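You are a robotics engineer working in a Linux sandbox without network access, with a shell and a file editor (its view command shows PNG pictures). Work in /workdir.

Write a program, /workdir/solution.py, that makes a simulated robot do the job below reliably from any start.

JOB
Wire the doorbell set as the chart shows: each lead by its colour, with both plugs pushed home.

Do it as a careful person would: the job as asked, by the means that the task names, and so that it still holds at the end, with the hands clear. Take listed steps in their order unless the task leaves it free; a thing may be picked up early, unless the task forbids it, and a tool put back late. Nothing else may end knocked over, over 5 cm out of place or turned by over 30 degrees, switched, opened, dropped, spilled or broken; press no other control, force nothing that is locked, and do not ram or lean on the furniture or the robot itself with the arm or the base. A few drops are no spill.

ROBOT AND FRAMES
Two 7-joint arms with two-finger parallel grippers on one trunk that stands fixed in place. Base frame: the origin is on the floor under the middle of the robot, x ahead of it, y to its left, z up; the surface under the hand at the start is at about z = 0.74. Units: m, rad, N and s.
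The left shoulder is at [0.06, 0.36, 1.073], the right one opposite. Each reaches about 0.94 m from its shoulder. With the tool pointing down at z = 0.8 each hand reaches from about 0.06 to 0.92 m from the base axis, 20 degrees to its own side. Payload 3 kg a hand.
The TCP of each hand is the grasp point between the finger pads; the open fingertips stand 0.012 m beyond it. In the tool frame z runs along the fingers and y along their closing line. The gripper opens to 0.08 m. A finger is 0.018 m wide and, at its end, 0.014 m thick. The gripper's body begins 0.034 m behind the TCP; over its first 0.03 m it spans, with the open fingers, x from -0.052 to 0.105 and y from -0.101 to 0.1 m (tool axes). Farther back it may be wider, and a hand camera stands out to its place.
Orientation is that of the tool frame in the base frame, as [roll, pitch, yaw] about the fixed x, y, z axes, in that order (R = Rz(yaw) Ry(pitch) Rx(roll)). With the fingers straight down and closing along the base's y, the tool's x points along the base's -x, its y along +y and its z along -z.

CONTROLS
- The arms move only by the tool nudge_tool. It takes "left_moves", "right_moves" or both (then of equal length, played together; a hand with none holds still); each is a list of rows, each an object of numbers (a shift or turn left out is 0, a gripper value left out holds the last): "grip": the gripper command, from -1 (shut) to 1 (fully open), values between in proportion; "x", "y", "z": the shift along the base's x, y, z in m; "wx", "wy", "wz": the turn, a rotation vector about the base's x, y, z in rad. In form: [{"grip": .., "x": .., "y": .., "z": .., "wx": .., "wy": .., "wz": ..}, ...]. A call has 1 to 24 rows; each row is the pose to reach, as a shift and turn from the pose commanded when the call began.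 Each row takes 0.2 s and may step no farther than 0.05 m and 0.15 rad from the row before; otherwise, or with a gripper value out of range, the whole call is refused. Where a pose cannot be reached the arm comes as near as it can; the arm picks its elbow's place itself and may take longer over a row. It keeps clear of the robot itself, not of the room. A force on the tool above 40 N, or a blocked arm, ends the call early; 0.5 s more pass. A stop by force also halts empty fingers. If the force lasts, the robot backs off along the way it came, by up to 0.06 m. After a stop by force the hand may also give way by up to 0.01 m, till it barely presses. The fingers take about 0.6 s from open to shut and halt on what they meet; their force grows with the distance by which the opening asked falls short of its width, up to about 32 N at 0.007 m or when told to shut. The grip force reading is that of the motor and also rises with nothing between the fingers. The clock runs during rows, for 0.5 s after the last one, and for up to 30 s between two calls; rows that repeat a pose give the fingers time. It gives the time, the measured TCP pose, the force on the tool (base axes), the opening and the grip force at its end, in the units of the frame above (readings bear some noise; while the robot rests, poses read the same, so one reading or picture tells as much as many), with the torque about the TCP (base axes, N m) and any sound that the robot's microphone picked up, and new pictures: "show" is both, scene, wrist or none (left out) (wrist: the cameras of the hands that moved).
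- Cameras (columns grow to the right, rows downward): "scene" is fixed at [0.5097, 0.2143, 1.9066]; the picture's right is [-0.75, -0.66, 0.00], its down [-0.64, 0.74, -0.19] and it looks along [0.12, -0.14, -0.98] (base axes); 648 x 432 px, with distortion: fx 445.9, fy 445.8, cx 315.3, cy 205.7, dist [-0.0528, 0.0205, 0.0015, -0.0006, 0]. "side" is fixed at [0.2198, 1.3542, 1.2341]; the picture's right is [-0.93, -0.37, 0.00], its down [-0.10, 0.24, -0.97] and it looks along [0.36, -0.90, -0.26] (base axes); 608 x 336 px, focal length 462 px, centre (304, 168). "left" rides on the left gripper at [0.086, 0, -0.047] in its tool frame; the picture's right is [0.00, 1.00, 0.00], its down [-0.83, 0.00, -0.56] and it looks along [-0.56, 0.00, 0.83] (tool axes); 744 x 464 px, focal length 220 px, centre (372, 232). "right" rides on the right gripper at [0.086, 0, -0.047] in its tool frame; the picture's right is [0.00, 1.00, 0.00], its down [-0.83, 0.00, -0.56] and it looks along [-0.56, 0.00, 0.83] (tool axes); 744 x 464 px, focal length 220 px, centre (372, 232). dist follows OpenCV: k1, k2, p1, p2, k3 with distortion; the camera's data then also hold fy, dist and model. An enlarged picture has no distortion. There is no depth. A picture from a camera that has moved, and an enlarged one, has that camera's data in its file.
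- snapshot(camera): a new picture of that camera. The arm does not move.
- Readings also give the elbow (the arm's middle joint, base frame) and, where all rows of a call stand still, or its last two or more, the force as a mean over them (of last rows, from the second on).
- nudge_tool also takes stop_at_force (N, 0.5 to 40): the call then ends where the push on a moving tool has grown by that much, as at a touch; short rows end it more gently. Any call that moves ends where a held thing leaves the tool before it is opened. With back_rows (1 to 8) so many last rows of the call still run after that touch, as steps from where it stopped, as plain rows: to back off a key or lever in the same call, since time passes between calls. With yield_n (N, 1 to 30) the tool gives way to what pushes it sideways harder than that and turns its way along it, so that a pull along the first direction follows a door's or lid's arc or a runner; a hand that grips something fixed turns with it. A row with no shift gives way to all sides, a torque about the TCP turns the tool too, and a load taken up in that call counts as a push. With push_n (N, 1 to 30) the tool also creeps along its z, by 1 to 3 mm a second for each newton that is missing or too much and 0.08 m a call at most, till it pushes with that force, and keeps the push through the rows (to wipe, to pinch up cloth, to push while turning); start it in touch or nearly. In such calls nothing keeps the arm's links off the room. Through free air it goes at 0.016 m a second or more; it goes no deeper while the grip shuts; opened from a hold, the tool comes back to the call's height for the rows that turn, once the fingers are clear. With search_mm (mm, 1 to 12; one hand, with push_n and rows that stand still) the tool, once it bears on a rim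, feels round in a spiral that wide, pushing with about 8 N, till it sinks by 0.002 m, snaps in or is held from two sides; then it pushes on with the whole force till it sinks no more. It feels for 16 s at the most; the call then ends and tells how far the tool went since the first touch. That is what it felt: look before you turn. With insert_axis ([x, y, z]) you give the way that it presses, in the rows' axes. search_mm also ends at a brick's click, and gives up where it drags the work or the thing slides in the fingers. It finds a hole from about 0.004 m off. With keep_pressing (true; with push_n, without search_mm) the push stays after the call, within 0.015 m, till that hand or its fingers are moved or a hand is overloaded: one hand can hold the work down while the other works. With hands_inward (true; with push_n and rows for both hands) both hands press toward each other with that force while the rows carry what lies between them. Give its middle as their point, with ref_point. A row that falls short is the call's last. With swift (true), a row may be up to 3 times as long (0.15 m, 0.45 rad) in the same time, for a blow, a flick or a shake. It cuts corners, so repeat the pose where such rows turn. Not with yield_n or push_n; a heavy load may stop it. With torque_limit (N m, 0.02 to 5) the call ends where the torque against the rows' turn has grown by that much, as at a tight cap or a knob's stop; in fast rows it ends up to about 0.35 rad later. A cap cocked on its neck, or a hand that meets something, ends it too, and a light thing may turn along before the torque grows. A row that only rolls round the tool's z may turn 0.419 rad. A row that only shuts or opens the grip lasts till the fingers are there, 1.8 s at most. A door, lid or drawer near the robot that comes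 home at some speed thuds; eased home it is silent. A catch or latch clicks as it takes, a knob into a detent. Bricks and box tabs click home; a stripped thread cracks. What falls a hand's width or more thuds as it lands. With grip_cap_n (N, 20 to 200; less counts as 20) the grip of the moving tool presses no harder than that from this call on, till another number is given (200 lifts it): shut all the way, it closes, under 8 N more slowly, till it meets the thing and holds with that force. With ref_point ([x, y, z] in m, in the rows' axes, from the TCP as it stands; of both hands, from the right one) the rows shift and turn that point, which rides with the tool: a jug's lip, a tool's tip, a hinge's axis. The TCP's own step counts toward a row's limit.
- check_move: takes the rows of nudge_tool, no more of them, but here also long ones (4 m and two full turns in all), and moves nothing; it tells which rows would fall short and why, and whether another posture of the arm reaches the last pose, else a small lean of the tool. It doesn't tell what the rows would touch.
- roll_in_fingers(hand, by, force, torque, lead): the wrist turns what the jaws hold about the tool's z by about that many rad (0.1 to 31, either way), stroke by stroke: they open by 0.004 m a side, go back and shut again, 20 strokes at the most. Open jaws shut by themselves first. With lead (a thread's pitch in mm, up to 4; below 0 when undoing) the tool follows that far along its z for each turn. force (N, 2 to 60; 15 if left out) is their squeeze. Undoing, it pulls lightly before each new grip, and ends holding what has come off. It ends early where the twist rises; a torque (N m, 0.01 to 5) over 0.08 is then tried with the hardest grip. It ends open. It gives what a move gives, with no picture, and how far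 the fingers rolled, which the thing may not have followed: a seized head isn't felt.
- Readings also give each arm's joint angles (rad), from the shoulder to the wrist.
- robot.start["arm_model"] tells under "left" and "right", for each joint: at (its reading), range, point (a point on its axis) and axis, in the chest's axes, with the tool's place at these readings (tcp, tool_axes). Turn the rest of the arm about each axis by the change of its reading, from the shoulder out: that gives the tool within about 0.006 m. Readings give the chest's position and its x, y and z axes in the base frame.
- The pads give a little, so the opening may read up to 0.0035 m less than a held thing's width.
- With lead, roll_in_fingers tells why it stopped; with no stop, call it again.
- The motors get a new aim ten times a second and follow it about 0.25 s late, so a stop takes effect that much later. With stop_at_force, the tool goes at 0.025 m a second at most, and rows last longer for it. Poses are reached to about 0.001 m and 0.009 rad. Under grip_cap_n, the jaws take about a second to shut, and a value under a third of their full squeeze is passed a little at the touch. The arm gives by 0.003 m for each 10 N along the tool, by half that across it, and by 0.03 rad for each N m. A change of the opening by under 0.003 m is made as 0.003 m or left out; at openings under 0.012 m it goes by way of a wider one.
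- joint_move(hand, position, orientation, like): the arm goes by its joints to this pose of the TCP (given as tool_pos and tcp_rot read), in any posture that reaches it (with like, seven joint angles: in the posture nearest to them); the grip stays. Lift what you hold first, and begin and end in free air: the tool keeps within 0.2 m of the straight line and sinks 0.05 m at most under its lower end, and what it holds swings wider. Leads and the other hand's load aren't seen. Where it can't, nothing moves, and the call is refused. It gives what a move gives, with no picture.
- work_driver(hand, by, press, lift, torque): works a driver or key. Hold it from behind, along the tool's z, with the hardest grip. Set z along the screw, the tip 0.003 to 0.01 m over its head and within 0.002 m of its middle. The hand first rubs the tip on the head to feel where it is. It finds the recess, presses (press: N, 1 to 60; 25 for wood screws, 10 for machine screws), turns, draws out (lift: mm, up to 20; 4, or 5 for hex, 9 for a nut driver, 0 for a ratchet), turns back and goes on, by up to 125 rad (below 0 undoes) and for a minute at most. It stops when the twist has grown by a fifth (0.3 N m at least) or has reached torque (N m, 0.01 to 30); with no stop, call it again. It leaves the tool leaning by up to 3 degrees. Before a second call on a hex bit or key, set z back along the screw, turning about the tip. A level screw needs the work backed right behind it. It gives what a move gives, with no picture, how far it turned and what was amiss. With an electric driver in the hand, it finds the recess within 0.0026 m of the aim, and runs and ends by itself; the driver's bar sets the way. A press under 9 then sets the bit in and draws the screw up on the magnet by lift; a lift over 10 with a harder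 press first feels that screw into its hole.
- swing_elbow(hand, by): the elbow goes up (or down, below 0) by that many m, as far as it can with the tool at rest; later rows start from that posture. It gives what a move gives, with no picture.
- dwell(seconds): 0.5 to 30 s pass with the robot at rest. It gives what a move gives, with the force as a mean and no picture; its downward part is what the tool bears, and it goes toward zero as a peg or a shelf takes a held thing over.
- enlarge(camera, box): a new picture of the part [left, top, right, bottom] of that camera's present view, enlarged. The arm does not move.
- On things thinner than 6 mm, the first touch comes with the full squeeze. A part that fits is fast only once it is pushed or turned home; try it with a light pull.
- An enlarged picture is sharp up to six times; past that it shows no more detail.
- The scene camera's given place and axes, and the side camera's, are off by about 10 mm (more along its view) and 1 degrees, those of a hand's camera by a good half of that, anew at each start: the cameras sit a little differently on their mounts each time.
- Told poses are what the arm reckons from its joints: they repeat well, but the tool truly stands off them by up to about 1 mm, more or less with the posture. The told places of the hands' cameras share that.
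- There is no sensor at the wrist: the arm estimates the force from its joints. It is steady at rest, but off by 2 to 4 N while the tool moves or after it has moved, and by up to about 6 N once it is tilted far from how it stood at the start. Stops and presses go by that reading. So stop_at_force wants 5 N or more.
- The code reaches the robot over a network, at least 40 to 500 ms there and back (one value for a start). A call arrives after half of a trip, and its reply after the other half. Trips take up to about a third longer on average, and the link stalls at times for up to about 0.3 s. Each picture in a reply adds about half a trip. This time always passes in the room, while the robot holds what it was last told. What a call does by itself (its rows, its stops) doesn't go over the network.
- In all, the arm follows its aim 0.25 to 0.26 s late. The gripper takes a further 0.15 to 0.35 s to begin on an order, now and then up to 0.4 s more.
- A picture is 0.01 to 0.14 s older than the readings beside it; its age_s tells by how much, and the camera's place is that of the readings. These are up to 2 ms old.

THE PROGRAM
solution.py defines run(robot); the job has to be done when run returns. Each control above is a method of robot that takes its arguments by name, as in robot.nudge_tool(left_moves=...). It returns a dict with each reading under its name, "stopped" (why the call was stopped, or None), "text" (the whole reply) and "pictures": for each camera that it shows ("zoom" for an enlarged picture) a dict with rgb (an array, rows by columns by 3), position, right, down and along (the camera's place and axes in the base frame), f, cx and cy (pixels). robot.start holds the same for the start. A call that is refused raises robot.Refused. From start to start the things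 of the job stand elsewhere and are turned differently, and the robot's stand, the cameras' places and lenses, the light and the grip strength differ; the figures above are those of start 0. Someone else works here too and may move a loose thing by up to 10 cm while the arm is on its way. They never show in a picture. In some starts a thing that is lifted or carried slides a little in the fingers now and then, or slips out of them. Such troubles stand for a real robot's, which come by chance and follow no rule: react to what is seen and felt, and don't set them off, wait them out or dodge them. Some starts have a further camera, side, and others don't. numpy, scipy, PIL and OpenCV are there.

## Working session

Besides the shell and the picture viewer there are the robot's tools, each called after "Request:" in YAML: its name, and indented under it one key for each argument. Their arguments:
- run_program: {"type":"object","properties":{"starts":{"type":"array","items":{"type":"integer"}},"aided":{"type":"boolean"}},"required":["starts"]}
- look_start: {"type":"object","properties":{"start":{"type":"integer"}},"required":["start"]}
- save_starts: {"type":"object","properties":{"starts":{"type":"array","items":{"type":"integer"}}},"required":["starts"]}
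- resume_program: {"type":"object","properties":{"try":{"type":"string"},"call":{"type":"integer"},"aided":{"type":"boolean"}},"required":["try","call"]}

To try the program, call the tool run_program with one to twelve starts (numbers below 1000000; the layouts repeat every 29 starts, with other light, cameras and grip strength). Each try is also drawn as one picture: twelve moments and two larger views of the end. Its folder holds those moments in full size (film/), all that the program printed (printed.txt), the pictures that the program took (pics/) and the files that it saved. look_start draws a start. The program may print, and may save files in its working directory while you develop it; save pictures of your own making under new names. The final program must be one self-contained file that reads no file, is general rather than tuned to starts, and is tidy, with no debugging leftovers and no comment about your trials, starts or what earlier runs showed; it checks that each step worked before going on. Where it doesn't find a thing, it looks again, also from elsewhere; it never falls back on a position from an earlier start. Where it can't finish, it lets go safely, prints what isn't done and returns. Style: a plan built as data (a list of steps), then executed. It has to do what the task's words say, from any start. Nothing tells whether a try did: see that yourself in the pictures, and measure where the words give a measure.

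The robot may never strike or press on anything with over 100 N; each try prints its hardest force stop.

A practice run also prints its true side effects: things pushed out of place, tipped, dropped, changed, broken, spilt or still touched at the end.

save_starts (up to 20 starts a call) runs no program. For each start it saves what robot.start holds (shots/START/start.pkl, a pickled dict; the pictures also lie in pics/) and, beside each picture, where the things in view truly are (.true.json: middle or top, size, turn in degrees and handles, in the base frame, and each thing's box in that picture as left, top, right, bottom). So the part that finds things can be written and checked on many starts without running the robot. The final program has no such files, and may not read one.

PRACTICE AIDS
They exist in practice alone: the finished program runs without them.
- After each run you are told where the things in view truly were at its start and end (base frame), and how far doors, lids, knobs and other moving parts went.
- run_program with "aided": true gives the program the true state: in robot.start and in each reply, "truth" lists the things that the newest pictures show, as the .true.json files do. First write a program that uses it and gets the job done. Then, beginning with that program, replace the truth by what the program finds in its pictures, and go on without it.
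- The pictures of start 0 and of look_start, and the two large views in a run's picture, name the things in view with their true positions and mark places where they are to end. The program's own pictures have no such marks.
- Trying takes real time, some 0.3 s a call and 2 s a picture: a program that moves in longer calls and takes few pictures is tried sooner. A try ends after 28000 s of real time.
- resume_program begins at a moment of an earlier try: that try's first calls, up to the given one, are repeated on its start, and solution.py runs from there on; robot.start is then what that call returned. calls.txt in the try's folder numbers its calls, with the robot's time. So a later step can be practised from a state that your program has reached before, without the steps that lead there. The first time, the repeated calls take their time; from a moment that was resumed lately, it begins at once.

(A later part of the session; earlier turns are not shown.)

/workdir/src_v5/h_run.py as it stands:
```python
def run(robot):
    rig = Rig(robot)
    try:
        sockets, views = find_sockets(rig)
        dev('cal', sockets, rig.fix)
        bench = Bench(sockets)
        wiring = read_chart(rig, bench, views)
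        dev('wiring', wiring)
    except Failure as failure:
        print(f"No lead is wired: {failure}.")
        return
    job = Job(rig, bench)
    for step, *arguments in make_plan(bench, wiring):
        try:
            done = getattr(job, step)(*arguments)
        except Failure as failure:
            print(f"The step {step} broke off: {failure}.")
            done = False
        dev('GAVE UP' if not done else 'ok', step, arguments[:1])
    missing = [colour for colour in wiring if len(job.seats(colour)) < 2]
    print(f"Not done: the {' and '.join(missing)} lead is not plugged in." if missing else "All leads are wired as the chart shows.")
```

```bash
cd /workdir && wc -l src/* && cat src/g_job.py
```

```text
  127 src/a_head.py
  164 src/b_robot.py
   89 src/c_chart.py
  124 src/c_sockets.py
  127 src/d_bench.py
   19 src/dev_rec.py
  211 src/e_plugs.py
  274 src/f_grasp.py
  405 src/g_job.py
   47 src/h_run.py
   28 src/x_collect.py
   20 src/x_try.py
 1635 total
# ---------------------------------------------------------------- handling the leads

class Job:
    """What is known of the leads, and the things that the hands do with them."""

    def __init__(self, rig, bench):
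        self.rig, self.bench = rig, bench
        rig.wall_y = bench.wall_y
        self.seated = {}
        self.loose = {}
        self.hauls = dict.fromkeys(COLOURS, 0)
        self.relays = []
        self.layout = None
        self.surveyed = None
        self.failures = 0
        self.misses = []
        self.attempt = None

    # ---- looking

    def survey(self):
        """Look at the whole table with both hands and note the loose plugs, unless nothing has been done since."""
        rig, bench = self.rig, self.bench
        if self.surveyed is rig.reply:
            return
        x, ys = ((-0.082, (0.2, 0.5)), (-0.1, (0.18, 0.42)))[self.failures % 2]
        stations = [{hand: np.array([bench.face_x + x, bench.middle_y + side * y, bench.table_z + 0.2, 0, -0.3])
                     for hand, side in SIDES.items()} for y in ys]
        for hand, side in SIDES.items():
            if side * (rig.pose(hand)[1] - bench.middle_y) < ys[0] - 0.01:
                rig.move({hand: [stations[0][hand]]})
        views = rig.look_from(stations[0], opening=OPENING) + rig.look_from(stations[1])
        for hand in SIDES:
            if rig.is_bent_back(hand) or not rig.is_at(hand, stations[1][hand], 4):
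                dev('UNWIND', hand, rig.reply[hand + "_joint angles"])
                rig.unwind(hand)
        if self.layout is None:
            bench.measure_table(views)
            rig.wall_y = bench.wall_y
            dev('table', (bench.table - (bench.face_x, bench.middle_y)).ravel())
        self.layout = Layout(bench, [bench.paint(view) for view in views])
        self.loose = {colour: self.loose_in(views, colour) for colour in COLOURS}
        self.surveyed = rig.reply

    def loose_in(self, views, colour, area=None):
        seats = self.seats(colour)
        if len(seats) == 2:
            return []
        plugs = [plug for plug in lying_plugs(self.bench, views, colour, area)
                 if all(apart(plug, seat) > 0.015 for seat in seats)]
        return plugs[:2 - len(seats)]

    def seats(self, colour):
        return [self.bench.seat(socket) for socket, held in self.seated.items() if held == colour]

    def planner(self, colour, plug=None):
        """A planner for a lead, which keeps the hand off all plugs but the given one."""
        plugs = [*itertools.chain(*self.loose.values()), *map(self.bench.seat, self.seated)]
        others = [other for other in plugs if other is not plug]
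        return Planner(self.rig, self.bench, self.layout, colour, others, self.misses)

    def look_at(self, grasp, thing, target, aside, height, pitch):
        """A close view of a target, from over the grasp and by so much toward the hand's own side of the target."""
        across = axes_of(target)[:, 1]
        across *= aside * np.sign(across @ (self.rig.shoulder[grasp.hand] - target[:3]))
        self.hover(grasp, moved(thing, *across), height, pitch)
        return self.bench.paint(self.rig.close_up(grasp.hand, target[:3], 2.5))

    def locate_plug(self, grasp, colour, plug):
        """Look at a plug from two places, and return its pose."""
        planner = self.planner(colour, plug)
        views = [self.look_at(grasp, plug, plug, 0.06, 0.12, min(grasp.tilt, 0))]
        near = self.loose_in(views, colour, plug[:2] + [[-0.045], [0.045]])
        if not near:
            raise Failure(f"the {colour} plug does not show where it was")
        plug = min(near, key=lambda seen: apart(seen, plug))
        if np.isinf(planner.hindrance(grasp, plug)):
            raise Failure(f"the {colour} plug lies otherwise than it seemed")
        views.append(self.look_at(grasp, plug, plug, 0, 0.05, 0.25 if grasp.tilt >= 0 else 0.1))
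        plug = measure_plug(views, colour, plug, np.array([0.01, 0.01, 0.006, 0.5, 0.2]))
        dev('close', plug, [round(float(likeness([view], colour, plug)), 2) for view in views])
        if min(likeness([view], colour, plug) for view in views) < 0.4:
            raise Failure(f"the {colour} plug was not seen clearly")
        flat = self.layout.pose(plug, plug[3])
        if plug[2] < flat[2] + 0.002 and abs(plug[4]) < 0.11:
            plug = measure_plug(views, colour, flat, np.array([0.01, 0.01, 1e-5, 0.5, 1e-4]))
        return plug

    def locate_cable(self, grasp, colour, thing):
        """Look at the place of a cable grasp from two places, and return the thing, moved to fit what shows."""
        thing = self.layout.pose(thing, thing[3])
        handle = self.layout.pose(placed(thing, (*grasp.place, 0)), thing[3] + grasp.turn)
        views = [self.look_at(grasp, thing, handle, aside, height, grasp.tilt)
                 for aside, height in ((0.06, 0.13), (0, 0.085))]
        shift, turn = sight_cable(views, colour, handle, self.layout.eye(handle))
        grasp.turn += turn
        return moved(thing, *shift[:2], z=shift[2] - 0.006 if shift[2] > 0.009 else 0)

    # ---- grasping

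    def reachable(self, hand, pose):
        pose = self.rig.within_reach(hand, pose)
        if pose is None:
            raise Failure(f"the {hand} hand cannot reach there")
        return pose

    def stand_aside(self, hand):
        """Bring a hand high over its own end of the table."""
        bench, side = self.bench, SIDES[hand]
        y = side * 0.58 + side * min(0.0, side * bench.middle_y)
        pose = np.array([self.rig.shoulder[hand][0] + 0.58, y, bench.table_z + 0.29, 0, 0])
        if not self.rig.is_at(hand, pose, 10):
            self.rig.move({hand: [pose]})

    def hover(self, grasp, thing, height, pitch):
        """Bring the other hand out of the way, and the hand over its grasp."""
        self.stand_aside(other_than(grasp.hand))
        pose = self.reachable(grasp.hand, grasp.pose_at(thing))
        path = self.bench.above_boxes([moved(pose, z=height, pitch=pitch - pose[4])])
        if self.rig.move({grasp.hand: path}, opening=grasp.opening):
            raise Failure(f"the {grasp.hand} hand was stopped on its way")

    def take_hold(self, grasp, thing):
        """Come down on the thing and shut the fingers; for a lying cable they first feel for the table."""
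        rig, hand = self.rig, grasp.hand
        pose = self.reachable(hand, grasp.pose_at(thing))
        feeling = grasp.way == "cable" and thing[2] < self.bench.table_z + PLUG_HALF_WIDTH + 0.001
        rig.go(hand, moved(pose, z=0.024))
        stopped = rig.move({hand: [moved(pose, z=0.005 * feeling)]}, step=0.005, stop_at_force=9)
        if feeling and not stopped:
            stopped = rig.move({hand: [moved(pose, z=-0.005)]}, step=0.0013, stop_at_force=6)
        short = rig.pose(hand)[2] - pose[2]
        dev('down', bool(stopped), round(short, 4), rig.reply[hand + '_wrist_force'])
        if short > 0.004:
            raise Failure("the fingers met something on their way down")
        if short > 0.0015:
            grasp.tip_height += short
        for rise in (0.0016 * feeling, 0.001, 0.001):
            rows = [{"z": rise}] * 2 if rise else []
            if not rig.nudge(hand, [*rows, {"z": rise, "grip": -1}]):
                break
            dev('SHUT STOP', rig.reply['stopped'])
        dev('shut', round(rig.pose(hand)[2] - pose[2], 4), rig.gap(hand), rig.reply[hand + '_gripper_force'], rig.reply[hand + '_wrist_force'])
        self.check_hold(grasp)

    def pick_up(self, grasp, colour, thing):
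        """Look closely at a plug or a cable, and take hold of it."""
        self.attempt = grasp, grasp.pose_at(thing)
        locate = self.locate_cable if grasp.way == "cable" else self.locate_plug
        self.take_hold(grasp, locate(grasp, colour, thing))

    def check_hold(self, grasp):
        if not grasp.least_gap < self.rig.gap(grasp.hand) < grasp.most_gap:
            raise Failure("the lead is not squarely between the fingers")

    def carry(self, grasp, path, step=0.018):
        """Move what the hand holds, and make sure that it has come along."""
        stopped = self.rig.move({grasp.hand: path}, step=step)
        dev('carried', stopped, self.rig.gap(grasp.hand), self.rig.reply[grasp.hand + '_wrist_force'], self.rig.sounds)
        self.check_hold(grasp)
        if stopped:
            raise Failure(f"the lead is caught ({stopped})")

    def lift_over(self, grasp, goal, height):
        """Lift what the hand holds, take it round clear of the boxes, and bring it to a height above its goal."""
        bench, start, end = self.bench, self.rig.pose(grasp.hand), self.reachable(grasp.hand, grasp.pose_at(goal))
        level = bench.table_z + min(0.14, 0.07 + 0.5 * apart(start, end))
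        path = [moved(start, z=level - start[2]), moved(end, z=min(level, bench.table_z + 0.1) - end[2])]
        self.carry(grasp, [*bench.above_boxes(path), moved(end, z=height)])

    def set_down(self, grasp, goal, opening=0.0):
        end = moved(self.reachable(grasp.hand, grasp.pose_at(goal)), z=0.004 if grasp.way == "cable" else 0.0005)
        self.rig.move({grasp.hand: [end]}, step=0.004, stop_at_force=6)
        self.rig.open_to(grasp.hand, max(opening, grasp.opening))
        self.rise(grasp.hand)

    def rise(self, hand):
        pose, level = self.rig.pose(hand), self.bench.table_z + 0.14
        if pose[2] < level - 0.01:
            self.rig.move({hand: [moved(pose, z=level - pose[2])]}, step=0.02)

    def give_up_hold(self, hand):
        """Put down whatever the hand has lifted, well before the boxes, let go and rise."""
        rig, bench = self.rig, self.bench
        pose, holding = rig.pose(hand), rig.reply[hand + "_gripper_force"] > 5 and rig.gap(hand) > EMPTY_GAP
        height = pose[2] - bench.table_z
        if holding and height > 0.034:
            pose[0] = min(pose[0], bench.face_x - 0.14)
            along = np.copysign(np.clip(height - 0.12, 0, 0.25), rig.shoulder[hand][1] - pose[1])
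            rig.move({hand: [pose, moved(pose, y=along, z=0.022 - height)]}, step=0.005, stop_at_force=10)
            rig.open_to(hand, WIDE_OPENING)
        elif holding or rig.gap(hand) < 0.025:
            rig.open_to(hand, max(OPENING, rig.gap(hand) + 0.015))
        self.rise(hand)

    def recover(self):
        """Note a failed attempt and free both hands."""
        self.misses += [self.attempt] if self.attempt else []
        self.attempt = self.surveyed = None
        self.failures += 1
        for hand in SIDES:
            self.give_up_hold(hand)

    def persist(self, done, act, tries):
        """Survey the table and act until the survey shows that it is done. Returns whether it is."""
        self.misses, self.failures = [], 0
        for tries_left in range(tries, -1, -1):
            self.attempt = None
            try:
                if self.rig.heard("pop"):
                    self.press_all()
                self.survey()
                if done():
                    return True
                if not tries_left or self.failures >= 6:
                    break
                act()
            except Failure:
                dev('FAIL', __import__('sys').exc_info()[1])
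                self.recover()
        return False

    # ---- laying a lead out

    def lies_in(self, colour, berth):
        """Whether the lead has been laid in its berth; the more often it has been hauled, the less is asked."""
        plugs, hauls = self.loose[colour], self.hauls[colour]
        if not hauls or len(plugs) < 2:
            return hauls >= 6
        distance = max(apart(plug, berth) for plug in plugs)
        turn = max(abs(wrapped(plug[3] - berth[3])) for plug in plugs)
        laid = [other for other in COLOURS if other != colour and self.hauls[other]]
        room = self.layout.distance_from(laid)(np.array(plugs)).min() if laid else np.inf
        dev('lies', colour, hauls, np.array([distance, turn, room, apart(*plugs)]))
        if hauls >= 3:
            return hauls >= 6 or distance < 0.15 and turn < 1.8
        return distance < 0.125 and turn < 1.2 and room > 0.015 and apart(*plugs) > 0.038

    def haul(self, colour, wanted):
        """Lift the lead until it hangs free, and lay it down plugs first.

        It is taken by its fold, to be laid folded. Where no hand can get at the fold, or the hands
        keep missing it, the lead is stretched out first.
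        """
        ends = self.loose[colour] or [self.layout.thickest(colour)]
        option, by_fold = self.planner(colour).haul(ends, wanted), True
        if np.isinf(option[0]) or len(self.misses) % 4 >= 2:
            other = cheapest(self.planner(colour, plug).fetch(ends, wanted, plug)
                             for plug in (None, *self.loose[colour]))
            option, by_fold = (other, False) if np.isfinite(other[0]) else (option, True)
        cost, grasp, thing, route = option
        if np.isinf(cost):
            raise Failure(f"no hand can get at the {colour} lead")
        dev(f'# {"haul" if by_fold else "fetch"} {colour} t={self.rig.reply["time_s"]:.0f}', thing[[0,1,3]], f'{cost:.1f}', grasp.hand, grasp.way, grasp.tilt, np.round(grasp.place, 3), round(grasp.turn, 1), route[0][[0,1,3]], route[1][:2])
        self.pick_up(grasp, colour, thing)
        start, end = self.rig.pose(grasp.hand), self.reachable(grasp.hand, grasp.pose_at(route[1]))
        above = np.array([*self.planner(colour).hoisting_place(), end[2], *start[3:]])
        landing, length = np.append(route[0][:2], end[2:]), apart(*route)
        height = length + (0.1 if by_fold else 0.06)
        hoist = [moved(start, z=0.09), moved(above, z=0.7 * height), moved(above, z=height)]
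        self.carry(grasp, [*hoist, moved(landing, z=height)], 0.025)
        self.carry(grasp, [moved(landing, z=length + 0.015), moved(end, z=0.015)])
        self.set_down(grasp, route[1], WIDE_OPENING)
        self.hauls[colour] += int(by_fold)
        self.misses = []

    def overhangs(self, colour):
        """Whether a part of the lead hangs over the table's front edge."""
        edge, plugs = self.bench.table[0, 0], self.loose[colour]
        if len(plugs) < 2:
            return self.layout.points(colour)[:, 0].min() < edge + 0.016
        return self.layout.fold(colour, plugs)[0] < edge + 0.003

    def draw_in(self, colour, berth):
        """Haul a lead at once if it overhangs, as another one might sweep it off the table."""
        safe = self.persist(lambda: not self.overhangs(colour), None, 0)
        return safe or self.persist(lambda: self.hauls[colour] > 0, lambda: self.haul(colour, berth), 5)

    def lay_out(self, colour, berth):
        """Lay a lead folded in a berth."""
        return self.persist(lambda: self.lies_in(colour, berth), lambda: self.haul(colour, berth), 9)

    # ---- plugging a lead in

    def push(self, grasp, socket):
        """Push the held plug toward the bottom of its socket. Returns whether it snapped in."""
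        home = self.reachable(grasp.hand, grasp.pose_at(self.bench.seat(socket)))
        self.rig.heard("snap")
        self.rig.move({grasp.hand: [moved(home, x=0.009)]}, step=0.003, stop_at_force=24)
        dev('push', bool(self.rig.reply['stopped']), self.rig.sounds, ((self.rig.pose(grasp.hand) - home) * 1e3).round(1), self.rig.reply[grasp.hand + '_wrist_force'])
        return self.rig.heard("snap")

    def leave_home(self, grasp):
        """Let go of a seated plug while pressing on it, so that it cannot be drawn back."""
        rig, hand = self.rig, grasp.hand
        press = float(np.clip((10 + rig.reply[hand + "_wrist_force"][0]) * GIVE_PER_NEWTON, -0.004, 0.003))
        rig.nudge(hand, [{"x": press / 2}, {"x": press}, {"x": press}, {"x": press, "grip": grip_for(OPENING)}])
        dev('left', rig.reply['stopped'], round(press, 4), rig.gap(hand), rig.sounds)
        if rig.gap(hand) < OPENING - 0.004:
            rig.open_to(hand, OPENING)
        self.rise(hand)

    def plug_in(self, grasp, socket):
        """Take the held plug to its socket and push it until it snaps in, feeling for the hole if need be."""
        rig, hand, seat = self.rig, grasp.hand, self.bench.seat(socket)
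        self.lift_over(grasp, moved(seat, x=-0.03), 0.02)
        rig.move({hand: [self.reachable(hand, grasp.pose_at(moved(seat, x=-0.025)))]}, step=0.005, stop_at_force=12)
        if not self.push(grasp, socket):
            rig.nudge(hand, [{}] * 10, push_n=20, search_mm=5, insert_axis=[1, 0, 0])
            dev('search', rig.sounds, (rig.pose(hand) - grasp.pose_at(seat)) * 1e3, rig.reply[hand + '_wrist_force'], rig.reply['stopped'])
            if not rig.heard("snap"):
                rig.move({hand: [moved(rig.pose(hand), x=-0.025)]}, step=0.004)
                raise Failure("the plug did not snap in")
        self.leave_home(grasp)

    def ends(self, colour, sockets):
        """The lead's loose ends by the socket that each is to go to, so that the lead gets no kink."""
        plugs = list(self.loose[colour])
        free = [socket for socket in sorted(sockets) if socket not in self.seated]
        known = plugs + [tail_of(seat) for seat in self.seats(colour)]
        while len(plugs) < len(free):
            plugs.append(self.layout.far_end(colour, known[-1] if known else self.layout.thickest(colour)))
            known.append(plugs[-1])
        if self.relays:
            socket, spot = self.relays[-1]
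            return dict(zip(sorted(free, key=lambda other: other != socket),
                            sorted(plugs, key=lambda plug: apart(plug, spot))))
        heading = sum(axes_of(plug)[:, 0] for plug in plugs)
        left = np.cross((0, 0, 1), heading) if np.linalg.norm(heading) > 1 else np.array([0, 1, 0])
        return dict(zip(free, sorted(plugs, key=lambda plug: plug[:3] @ left)))

    def advance(self, colour, sockets):
        """Take one loose plug of the lead to its socket, or to a better place to take it from."""
        anchor, options = next(iter(self.seats(colour)), None), []
        for socket, plug in self.ends(colour, sockets).items():
            seen = any(plug is other for other in self.loose[colour])
            used = [spot for bound, spot in self.relays if bound == socket]
            cost, grasp, _, spot = self.planner(colour, plug).bring(plug, socket, anchor, seen, used)
            cost += 10 * abs(self.bench.sockets[socket, 1] - plug[1]) - 4 * bool(used)
            options.append((cost, grasp, spot, plug, socket))
        cost, grasp, spot, plug, socket = by_cost(options)[0]
        if np.isinf(cost):
            raise Failure(f"no hand can get at the {colour} plug")
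        dev(f'# {colour} {socket} t={self.rig.reply["time_s"]:.0f}', plug[[0,1,3]], f'{cost:.1f}', grasp.hand, grasp.way, np.round(grasp.place, 3), round(grasp.turn, 1), grasp.tilt, None if spot is None else spot[[0,1,3]])
        self.pick_up(grasp, colour, plug)
        self.relays.append((socket, moved(self.bench.seat(socket), x=-0.12) if spot is None else spot))
        if spot is None:
            self.plug_in(grasp, socket)
            self.seated[socket] = colour
            self.relays.clear()
        else:
            self.lift_over(grasp, spot, 0.018)
            self.set_down(grasp, spot)

    def wire(self, colour, sockets):
        """Put both plugs of a lead into its sockets."""
        self.relays.clear()
        return self.persist(lambda: len(self.seats(colour)) == 2, lambda: self.advance(colour, sockets), 14)

    # ---- making sure

    def press_home(self, socket):
        """Take hold of a seated plug again and push it as far as it goes. Returns whether it was in its socket."""
        rig, seat = self.rig, self.bench.seat(socket)
        grasp = min(fitting_grasps(rig, self.bench, socket),
                    key=lambda grasp: grasp.cost + abs(seat[1] - rig.shoulder[grasp.hand][1]))
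        dev(f'# press {socket} t={rig.reply["time_s"]:.0f}', grasp.hand)
        try:
            self.hover(grasp, seat, 0.11, grasp.tilt)
            self.take_hold(grasp, seat)
        except Failure:
            dev('FAIL press')
            there = rig.gap(grasp.hand) > grasp.least_gap
            rig.open_to(grasp.hand, OPENING)
            self.rise(grasp.hand)
            return there
        self.push(grasp, socket)
        resisted = rig.reply["stopped"] or rig.reply[grasp.hand + "_wrist_force"][0] < -8
        self.leave_home(grasp)
        return bool(resisted)

    def press_all(self):
        """Press every seated plug home, and forget those that have come out."""
        self.rig.heard("pop")
        self.seated = {socket: colour for socket, colour in sorted(self.seated.items()) if self.press_home(socket)}
        self.relays.clear()

    def secure(self, wiring):
        """Press every plug home, as later leads may have tugged at it, and plug in again what has come out."""
        for rounds_left in (2, 1, 0):
            self.press_all()
            if len(self.seated) == SOCKET_COUNT and not self.rig.heard("pop"):
                return True
            for colour, sockets in wiring.items():
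                if rounds_left and len(self.seats(colour)) < 2:
                    self.wire(colour, sockets)
        return False

    def withdraw(self):
        for hand in SIDES:
            self.give_up_hold(hand)
            self.stand_aside(hand)
        return True
```

```bash
cd /workdir && cat src/h_run.py && cat mk.sh mkfinal.sh && cat t39.py
```

```text
# ---------------------------------------------------------------- the plan

def make_plan(bench, wiring):
    """The steps of the job, each as its purpose, a method of Job that tells whether it worked, and its arguments.

    No finished lead may come to lie over a loose one. So all leads are first laid side by side, each
    before its own sockets, and each is looked at again before its turn.
    """
    right, middle, left, far_left = order = sorted(wiring, key=lambda colour: sum(wiring[colour]))
    places = ((-0.13, -0.35, 1.05), (-0.135, 0.03, -1.05), (-0.135, 0.25, -1.05), (-0.075, 0.47, -0.8))
    berths = {colour: np.array([bench.face_x + x, bench.middle_y + y, bench.table_z + PLUG_HALF_WIDTH, yaw, 0])
              for colour, (x, y, yaw) in zip(order, places)}
    lay_out = {colour: (f"lay out the {colour} lead", Job.lay_out, colour, berths[colour]) for colour in order}
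    plan = [(f"draw the {colour} lead in from the edge", Job.draw_in, colour, berths[colour])
            for colour in (far_left, right, left, middle)]
    plan += [lay_out[colour] for colour in (far_left, right, left, middle, left)]
    for colour in (middle, left, far_left, right):
        plan += [lay_out[colour], (f"plug in the {colour} lead", Job.wire, colour, wiring[colour])]
    return plan + [("press all plugs home", Job.secure, wiring), ("take the hands away", Job.withdraw)]


def run(robot):
    """Read the chart and carry out the plan; a step that fails does not keep the other leads from being wired."""
    rig = Rig(robot)
    try:
        sockets, views = find_sockets(rig)
        dev('cal', sockets, rig.fix)
        bench = Bench(sockets)
        wiring = read_chart(rig, bench, views)
        dev('wiring', wiring)
    except Failure as failure:
        print(f"Not done: no lead is wired, as {failure}.")
        return
    job = Job(rig, bench)
    for purpose, action, *arguments in make_plan(bench, wiring):
        try:
            if not action(job, *arguments):
                raise Failure("all tries were in vain")
            dev('ok', purpose)
        except Failure as failure:
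            dev('GAVE UP', purpose)
            print(f"Could not {purpose}: {failure}.")
    missing = [colour for colour in wiring if len(job.seats(colour)) < 2]
    for colour in missing:
        print(f"Not done: the {colour} lead is not plugged in at both ends.")
    if not missing:
        print("All leads are wired as the chart shows.")
cat src/a_head.py src/b_robot.py src/c_sockets.py src/d_bench.py src/c_chart.py src/e_plugs.py src/f_grasp.py src/g_job.py src/h_run.py src/dev_rec.py src/x_try.py > solution.py
cat src/a_head.py src/b_robot.py src/c_sockets.py src/d_bench.py src/c_chart.py src/e_plugs.py src/f_grasp.py src/g_job.py src/h_run.py | grep -vE '^ *dev\(' > "${1:-solution.py}"
"""first pushes that gave no snap, against the rest"""
import glob,re,numpy as np,sys
rows=[]
for d in sorted(glob.glob('runs/01[3-9]_*')+glob.glob('runs/02*')):
    try: L=open(d+'/dev.txt').read().splitlines()
    except Exception: continue
    for i,l in enumerate(L):
        if re.search(r'# (red|green|blue|white) \d.*None$',l):
            seg=[]
            for m in L[i+1:]:
                if '# ' in m: break
                seg.append(m)
            g=lambda k:next((m for m in seg if re.match(r'\[\d+\] '+k,m)),None)
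            if not g('push'): continue
            num=lambda s:[float(x) for x in re.findall(r'-?\d+\.?\d*(?:e-?\d+)?',s[s.index(']')+1:])]
            c=num(g('close')); sh=num(g('shut')); ca=num(g('carried')); p=num(g('push'))
            w=l.split(); 
            rows.append((d[5:].replace('start',''),l[1:l.index(']')],w[2],w[3],'left' if 'left' in l else 'right','snap' in g('push'),c[2],c[3],c[4],c[5],c[6],sh[0],sh[1],ca[0],sh[2],-0.009 if '[-0.009' in l else -0.005,p[:5]))
print(len(rows),sum(not r[5] for r in rows))
for r in rows:
    if not r[5]: print(*r)
ok=np.array([r[6:16] for r in rows if r[5]],float)
np.set_printoptions(precision=4,suppress=True,linewidth=200)
print('z yaw pitch like1 like2 dz gap gap2 force along'); 
for q in (2,10,50,90,98): print(q,np.percentile(ok,q,axis=0))
print(np.percentile([r[16] for r in rows if r[5]],(2,10,50,90,98),axis=0))
```

```bash
cd /workdir && python3 t39.py; cat src/e_plugs.py
```

```text
398 14
013_51 130 blue 1 right False 0.747 -0.97 -0.015 0.92 0.92 -0.0001 0.0138 0.0135 42.0 -0.005 [-4.7, -0.0, -2.8, -1.5, -10.0]
013_51 317 red 0 right False 0.747 1.574 -0.085 0.91 0.93 -0.0009 0.014 0.014 41.6 -0.005 [-3.9, -0.7, -0.1, 5.1, -5.0]
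014_127 325 red 0 right False 0.749 1.9 -0.152 0.92 0.92 0.0002 0.0138 0.0138 35.9 -0.005 [0.5, -2.0, -1.3, -1.4, -17.0]
014_130 179 white 2 right False 0.748 -0.784 -0.032 0.88 0.92 0.0008 0.0137 0.0134 40.7 -0.005 [-4.0, 0.2, -2.0, -3.2, -13.0]
015_132 447 green 7 left False 0.747 1.889 0.04 0.92 0.93 0.0007 0.0138 0.0138 31.2 -0.005 [1.5, -1.2, -1.8, -0.6, -4.0]
015_141 240 white 6 left False 0.748 0.682 -0.056 0.89 0.92 -0.0005 0.0141 0.0141 30.9 -0.005 [-4.5, -0.1, -1.5, 0.2, -14.0]
015_143 145 blue 5 left False 0.745 -0.867 -0.01 0.92 0.92 -0.0001 0.0139 0.0136 44.0 -0.005 [-4.1, -0.3, -1.1, 1.4, -2.0]
015_173 339 red 3 right False 0.75 0.93 -0.132 0.93 0.92 -0.0001 0.014 0.014 29.9 -0.005 [-0.1, -0.2, -1.8, 1.2, -21.0]
016_187 229 green 7 left False 0.748 0.534 0.044 0.92 0.92 -0.0001 0.0143 0.0143 32.2 -0.009 [-6.8, 0.3, -3.5, -3.1, -16.0]
016_187 248 green 7 left False 0.75 0.061 0.093 0.92 0.92 -0.0002 0.0143 0.0143 32.2 -0.005 [-4.3, 0.4, -2.1, -1.1, -9.0]
016_187 267 green 7 left False 0.75 0.068 0.082 0.92 0.92 -0.0004 0.0143 0.0143 32.1 -0.005 [-4.7, 0.6, -2.3, -3.5, -14.0]
016_187 284 green 7 left False 0.749 0.035 0.101 0.92 0.9 0.0006 0.014 0.014 31.8 -0.005 [-4.6, 0.4, -1.7, -0.5, -11.0]
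016_191 183 white 2 left False 0.747 -0.337 -0.012 0.88 0.92 0.0001 0.0139 0.0139 34.2 -0.005 [-3.2, -0.2, -1.3, 6.9, -7.0]
016_198 239 green 4 left False 0.748 0.124 -0.057 0.83 0.8 0.0001 0.0139 0.0139 37.1 -0.005 [4.1, -1.6, -2.8, 2.9, -6.0]
z yaw pitch like1 like2 dz gap gap2 force along
2 [ 0.745  -1.6281 -0.0861  0.82    0.7766 -0.001   0.0137  0.0137 23.366  -0.0064]
10 [ 0.746  -1.2172 -0.053   0.86    0.9    -0.0006  0.0138  0.0138 27.6    -0.005 ]
50 [ 0.747  -0.671  -0.029   0.92    0.92   -0.0001  0.014   0.0139 33.9    -0.005 ]
90 [ 0.748   1.1891 -0.0003  0.93    0.92    0.0005  0.0142  0.0141 42.1    -0.005 ]
98 [ 0.749   1.5751  0.027   0.93    0.93    0.0008  0.0154  0.0154 44.2    -0.005 ]
[[ -1.9    -1.3    -1.434  -6.634 -19.   ]
 [ -0.8    -0.8    -1.     -3.67  -16.   ]
 [  0.4     0.1    -0.4     0.5   -11.   ]
 [  1.8     0.9     0.1     4.5    -6.   ]
 [  2.6     1.3     0.4     6.334  -2.   ]]
# ---------------------------------------------------------------- finding plugs

PLUG_RIM = [0.0035 * np.sign([np.cos(corner), np.sin(corner)]) + 0.004 * np.array([np.cos(angle), np.sin(angle)])
            for corner in np.pi * np.array([0.25, 0.75, 1.25, 1.75])
            for angle in corner + np.pi * np.linspace(-0.25, 0.25, 4)]
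PLUG_BODY = np.array([(x, *point) for x in (-PLUG_HALF_LENGTH, PLUG_HALF_LENGTH) for point in PLUG_RIM])


def outline(view, colour, plug, reach):
    """Points on the outline of a plug's body, their outward steps of 1 m in pixels, and the colour across it."""
    pixels = view.project(placed(plug, PLUG_BODY))
    hull = cv2.convexHull(pixels.astype(np.float32), returnPoints=False).ravel()
    hull = np.append(hull, hull[0])
    edges = np.diff(pixels[hull], axis=0)
    lengths = np.linalg.norm(edges, axis=1) + 1e-9
    way = np.append(0, np.cumsum(lengths))
    stations = (np.arange(60) + 0.5) / 60 * way[-1]
    points = np.column_stack([np.interp(stations, way, column) for column in PLUG_BODY[hull].T])
    scale = view.focal / max((plug[:3] - view.origin) @ view.axes[:, 2], 0.02)
    outward = (edges[:, ::-1] * (1, -1) * scale / lengths[:, None])[np.searchsorted(way, stations) - 1]
    across = view.project(placed(plug, points))[:, None] + outward[:, None] * np.linspace(-reach, reach, 21)[:, None]
    return points, outward, view.read(view.shares[colour], across, np.nan)


def likeness(views, colour, plug, reach=0.0025):
    """How well the views show a plug's body there, up to 1."""
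    rises, fills, core = [], [], placed(plug, block((-0.01, 0, 0.01), (-0.003, 0.003), 0))
    for view in views:
        profiles = outline(view, colour, plug, reach)[2]
        rises.append(profiles[:, 0] - profiles[:, -1])
        fills.append(view.sample(view.shares[colour], core, np.nan))
    rises, fills = (values[np.isfinite(values)] for values in (np.concatenate(rises), np.concatenate(fills)))
    return (rises.sum() / max(len(rises), 45)) * (fills.mean() if len(fills) else 0.0)


def fit_plug(views, colour, guess, slack):
    """The pose near `guess` whose outline fits the views; `slack` tells how far each figure may be off."""
    plug, steps = np.array(guess, float), np.array([1e-4, 1e-4, 1e-4, 1e-2, 1e-2, 1e-2])[:len(guess)]
    for reach in (0.006, 0.005, 0.004, 0.003, 0.002, 0.002, 0.002):
        rows, errors = [np.diag(1 / slack)], [(guess - plug) / slack]
        for view in views:
            points, outward, profiles = outline(view, colour, plug, reach)
            good = (profiles[:, 0] > 0.6) & (profiles[:, -1] < 0.4) & np.isfinite(profiles.sum(1))
            error = (profiles[good].mean(1) - 0.5) * 2 * reach
            pixels = [view.project(placed(plug + step, points[good])) for step in (0, *np.diag(steps))]
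            slope = np.sum((np.array(pixels[1:]) - pixels[0]) * outward[good], 2).T / steps / np.sum(outward[0] ** 2)
            weight = 1 / (0.001 + 2 / np.linalg.norm(outward[0])) / np.hypot(1, 4 * error / reach)
            rows.append(slope * weight[:, None])
            errors.append(error * weight)
        plug += np.linalg.lstsq(np.vstack(rows), np.concatenate(errors), rcond=None)[0]
    return plug


def measure_plug(views, colour, guess, slack):
    """As `fit_plug`, but allowing for the roll of the square body, which makes it look larger."""
    fits = [fit_plug(views, colour, np.append(guess, roll), np.append(slack, 0.5)) for roll in (0, 0.4, 0.8, -0.4)]
    return max(fits, key=lambda plug: likeness(views, colour, plug, 0.0006))[:5]


def tail(views, colour, plug):
    """How much the views show of a strain relief and a cable behind the plug."""
    sleeve = placed(plug, block((-0.018, -0.020, -0.022), (-0.002, 0, 0.002), 0))
    cable = placed(plug, grid((-0.028, -0.031, -0.034), np.linspace(-0.004, 0.004, 7), -0.001))
    total = 0.0
    for view in views:
        share = view.shares[colour]
        total += np.nan_to_num(view.sample(share, sleeve, np.nan), nan=0.5).mean()
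        total += np.nan_to_num(view.sample(share, cable, np.nan), nan=0.5).max(1).mean()
    return total


def turned_round(plug):
    return np.array([*plug[:3], wrapped(plug[3] + np.pi), -plug[4]])


def lying_plugs(bench, views, colour, area=None):
    """The plugs of a colour that lie on the table, or on the given area of it, the clearest first."""
    pitch = 0.0015
    plane = bench.plane(pitch, PLUG_HALF_WIDTH, area)
    slack = np.array([0.03, 0.03, 0.003, 1.0, 0.1])
    found = []
    for view in views:
        steep = np.linalg.norm(plane[..., :2] - view.origin[:2], axis=-1) < 2.2 * (view.origin[2] - bench.table_z)
        thickness = ndimage.distance_transform_edt((view.sample(view.shares[colour], plane) > 0.5) & steep) * pitch
        cores = ndimage.uniform_filter(thickness, 7)
        for spot in plane[(cores == ndimage.maximum_filter(cores, 11)) & (thickness > 0.0045) & (thickness < 0.02)]:
            if any(np.linalg.norm(spot - plug[:3]) < 0.012 and score > 0.78 for score, plug in found):
                continue
            guesses = [np.array([*spot, yaw, 0]) for yaw in np.arange(0, np.pi, np.pi / 12)]
            plug = max(guesses, key=lambda guess: likeness([view], colour, guess))
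            guesses = [np.append(placed(plug, (x, 0, 0)), plug[3:]) for x in np.linspace(-0.009, 0.009, 7)]
            plug = max(guesses, key=lambda guess: likeness([view], colour, guess))
            plug = fit_plug(views, colour, fit_plug([view], colour, plug, slack), slack)
            score = likeness(views, colour, plug)
            lead = (tail(views, colour, plug) - tail(views, colour, turned_round(plug))) / len(views)
            if score + min(abs(lead), 0.3) > 0.7:
                found.append((score, plug if lead > 0 else turned_round(plug)))
    plugs = []
    for _, plug in sorted(found, key=lambda entry: -entry[0]):
        if all(np.linalg.norm(plug[:3] - other[:3]) > 0.012 for other in plugs):
            plugs.append(plug)
    return plugs


def sight_cable(views, colour, handle, eye):
    """The shift and turn from a handle, which was seen from `eye`, to the cable itself; it may be off the table."""
    aside, up, turn = block(np.arange(-14, 15) * 0.001, np.arange(-1, 26) * 0.002, np.linspace(-0.45, 0.45, 7)).T
    seen_at = handle[:3] - (0, 0, PLUG_HALF_WIDTH - CABLE_HEIGHT)
    shifts = np.outer(aside, axes_of(handle)[:, 1]) + np.outer(up, (eye - seen_at) / (eye - seen_at)[2])
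    along = np.column_stack([np.cos(handle[3] + turn), np.sin(handle[3] + turn), 0 * turn])
    piece = block(np.linspace(-0.007, 0.007, 5), (-0.0012, 0, 0.0012), 0)
    across = np.cross((0, 0, 1), along)
    points = (seen_at + shifts)[:, None] + piece[:, :1] * along[:, None] + piece[:, 1:2] * across[:, None]
    shares = np.array([view.sample(view.shares[colour], points, np.nan) for view in views])
    score = np.nan_to_num(shares, nan=0.4).mean(2).prod(0)
    best = np.argmax(score - 10 * np.abs(aside) - 3 * np.abs(up) - 0.2 * np.abs(turn))
    dev('cable', round(float(score[best]), 2), round(aside[best], 3), round(up[best], 3), round(turn[best], 2))
    if score[best] < 0.3:
        raise Failure(f"the {colour} cable does not show where it was")
    return shifts[best], turn[best]


class Layout:
    """Where the leads lie on the table, as a set of views shows them."""

    PITCH = 0.002

    def __init__(self, bench, views):
        self.plane = bench.plane(self.PITCH, CABLE_HEIGHT)
        self.eyes = [view.origin for view in views]
        distance = np.array([np.linalg.norm(self.plane - view.origin, axis=-1) for view in views])
        self.masks = {}
        for colour in COLOURS:
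            shares = np.array([view.sample(view.shares[colour], self.plane, np.nan) for view in views])
            mask = np.choose(np.argmin(distance + np.isnan(shares), axis=0), shares) > 0.4
            parts, _ = ndimage.label(mask, np.ones((3, 3)))
            self.masks[colour] = mask & (np.bincount(parts.ravel())[parts] > 15)

    def points(self, colour):
        if not self.masks[colour].any():
            raise Failure(f"the {colour} lead is not to be seen")
        return self.plane[self.masks[colour]]

    def pose(self, point, yaw):
        """The pose of a plug that lies flat on the table there."""
        return np.array([*point[:2], self.plane[0, 0, 2] - CABLE_HEIGHT + PLUG_HALF_WIDTH, yaw, 0])

    def eye(self, point):
        """Where a point of the table was seen from."""
        return min(self.eyes, key=lambda eye: np.linalg.norm(eye - point[:3]))

    def distance_from(self, colours):
        """A function that gives the distance of places from the leads of these colours."""
        distance = ndimage.distance_transform_edt(~np.any([self.masks[colour] for colour in colours], axis=0))

        def at(points):
            cells = (points[:, :2] - self.plane[0, 0, :2]).T / self.PITCH
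            return ndimage.map_coordinates(distance, cells, order=0, mode="nearest") * self.PITCH
        return at

    def ways(self, colour, starts):
        """For each start, the way from there to each point of a lead, along the lead; short gaps are bridged."""
        points = self.points(colour)
        tree = cKDTree(points)
        links = tree.sparse_distance_matrix(tree, 0.025, output_type="coo_matrix")
        links.data += 6 * np.maximum(links.data - 0.01, 0)
        distances, nearest = tree.query(np.array(starts)[:, :3])
        costs, previous = dijkstra(links, indices=nearest, return_predecessors=True)
        ways = np.where(np.isinf(costs), np.inf, distances[:, None])
        for way, cost, before in zip(ways, costs, previous):
            steps = np.linalg.norm(points - points[np.maximum(before, 0)], axis=1)
            for index in np.argsort(cost)[1:np.isfinite(cost).sum()]:
                way[index] = way[before[index]] + steps[index]
        return ways

    def fold(self, colour, ends):
        """The pose of a lead's middle, with x along the lead toward its plugs; it is guessed if out of sight."""
        points, way = self.points(colour), self.ways(colour, ends).min(0)
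        depth = np.minimum(way, LEAD_LENGTH - way)
        tip = points[depth > depth.max() - 0.005].mean(0)
        legs = points[np.abs(depth - depth.max() / 2) < depth.max() / 4 + 0.005].mean(0)
        fold = self.pose(tip, np.arctan2(legs[1] - tip[1], legs[0] - tip[0]))
        return self.pose(placed(fold, (min(0.0, depth.max() - FOLDED_LENGTH), 0, 0)), fold[3])

    def thickest(self, colour):
        """The place where a lead looks thickest, as it does at a plug."""
        thickness = ndimage.distance_transform_edt(self.masks[colour])[self.masks[colour]]
        return self.pose(self.points(colour)[np.argmax(thickness)], 0)

    def far_end(self, colour, start):
        """A pose for the place where a lead is last seen when followed from `start`."""
        points, way = self.points(colour), self.ways(colour, [start])[0]
        way[np.isinf(way)] = 0
        end = points[np.argmax(way)]
        heading = end - points[way > way.max() - 0.04].mean(0)
        return self.pose(end, np.arctan2(heading[1], heading[0]))

    def handles(self, colour, ends):
        """Places where a cable runs by itself: a pose with x toward the nearest end, and the way from each end."""
        points, ways = self.points(colour), self.ways(colour, ends)
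        tree = cKDTree(points)
        for index in np.unique(np.round(points[:, :2] / 0.012), axis=0, return_index=True)[1]:
            near = tree.query_ball_point(points[index], 0.014)
            piece = points[near, :2]
            spread, directions = np.linalg.eigh(np.cov(piece.T) if len(near) > 5 else np.eye(2))
            if spread[0] < 0.003 ** 2 and spread[1] > 0.006 ** 2 and ways[:, index].min() > 0.045:
                onward = piece[np.argmin(ways[:, near].min(0))] - piece.mean(0)
                x, y = directions[:, 1] * np.copysign(1, onward @ directions[:, 1])
                yield self.pose(piece.mean(0), np.arctan2(y, x)), ways[:, index]
```

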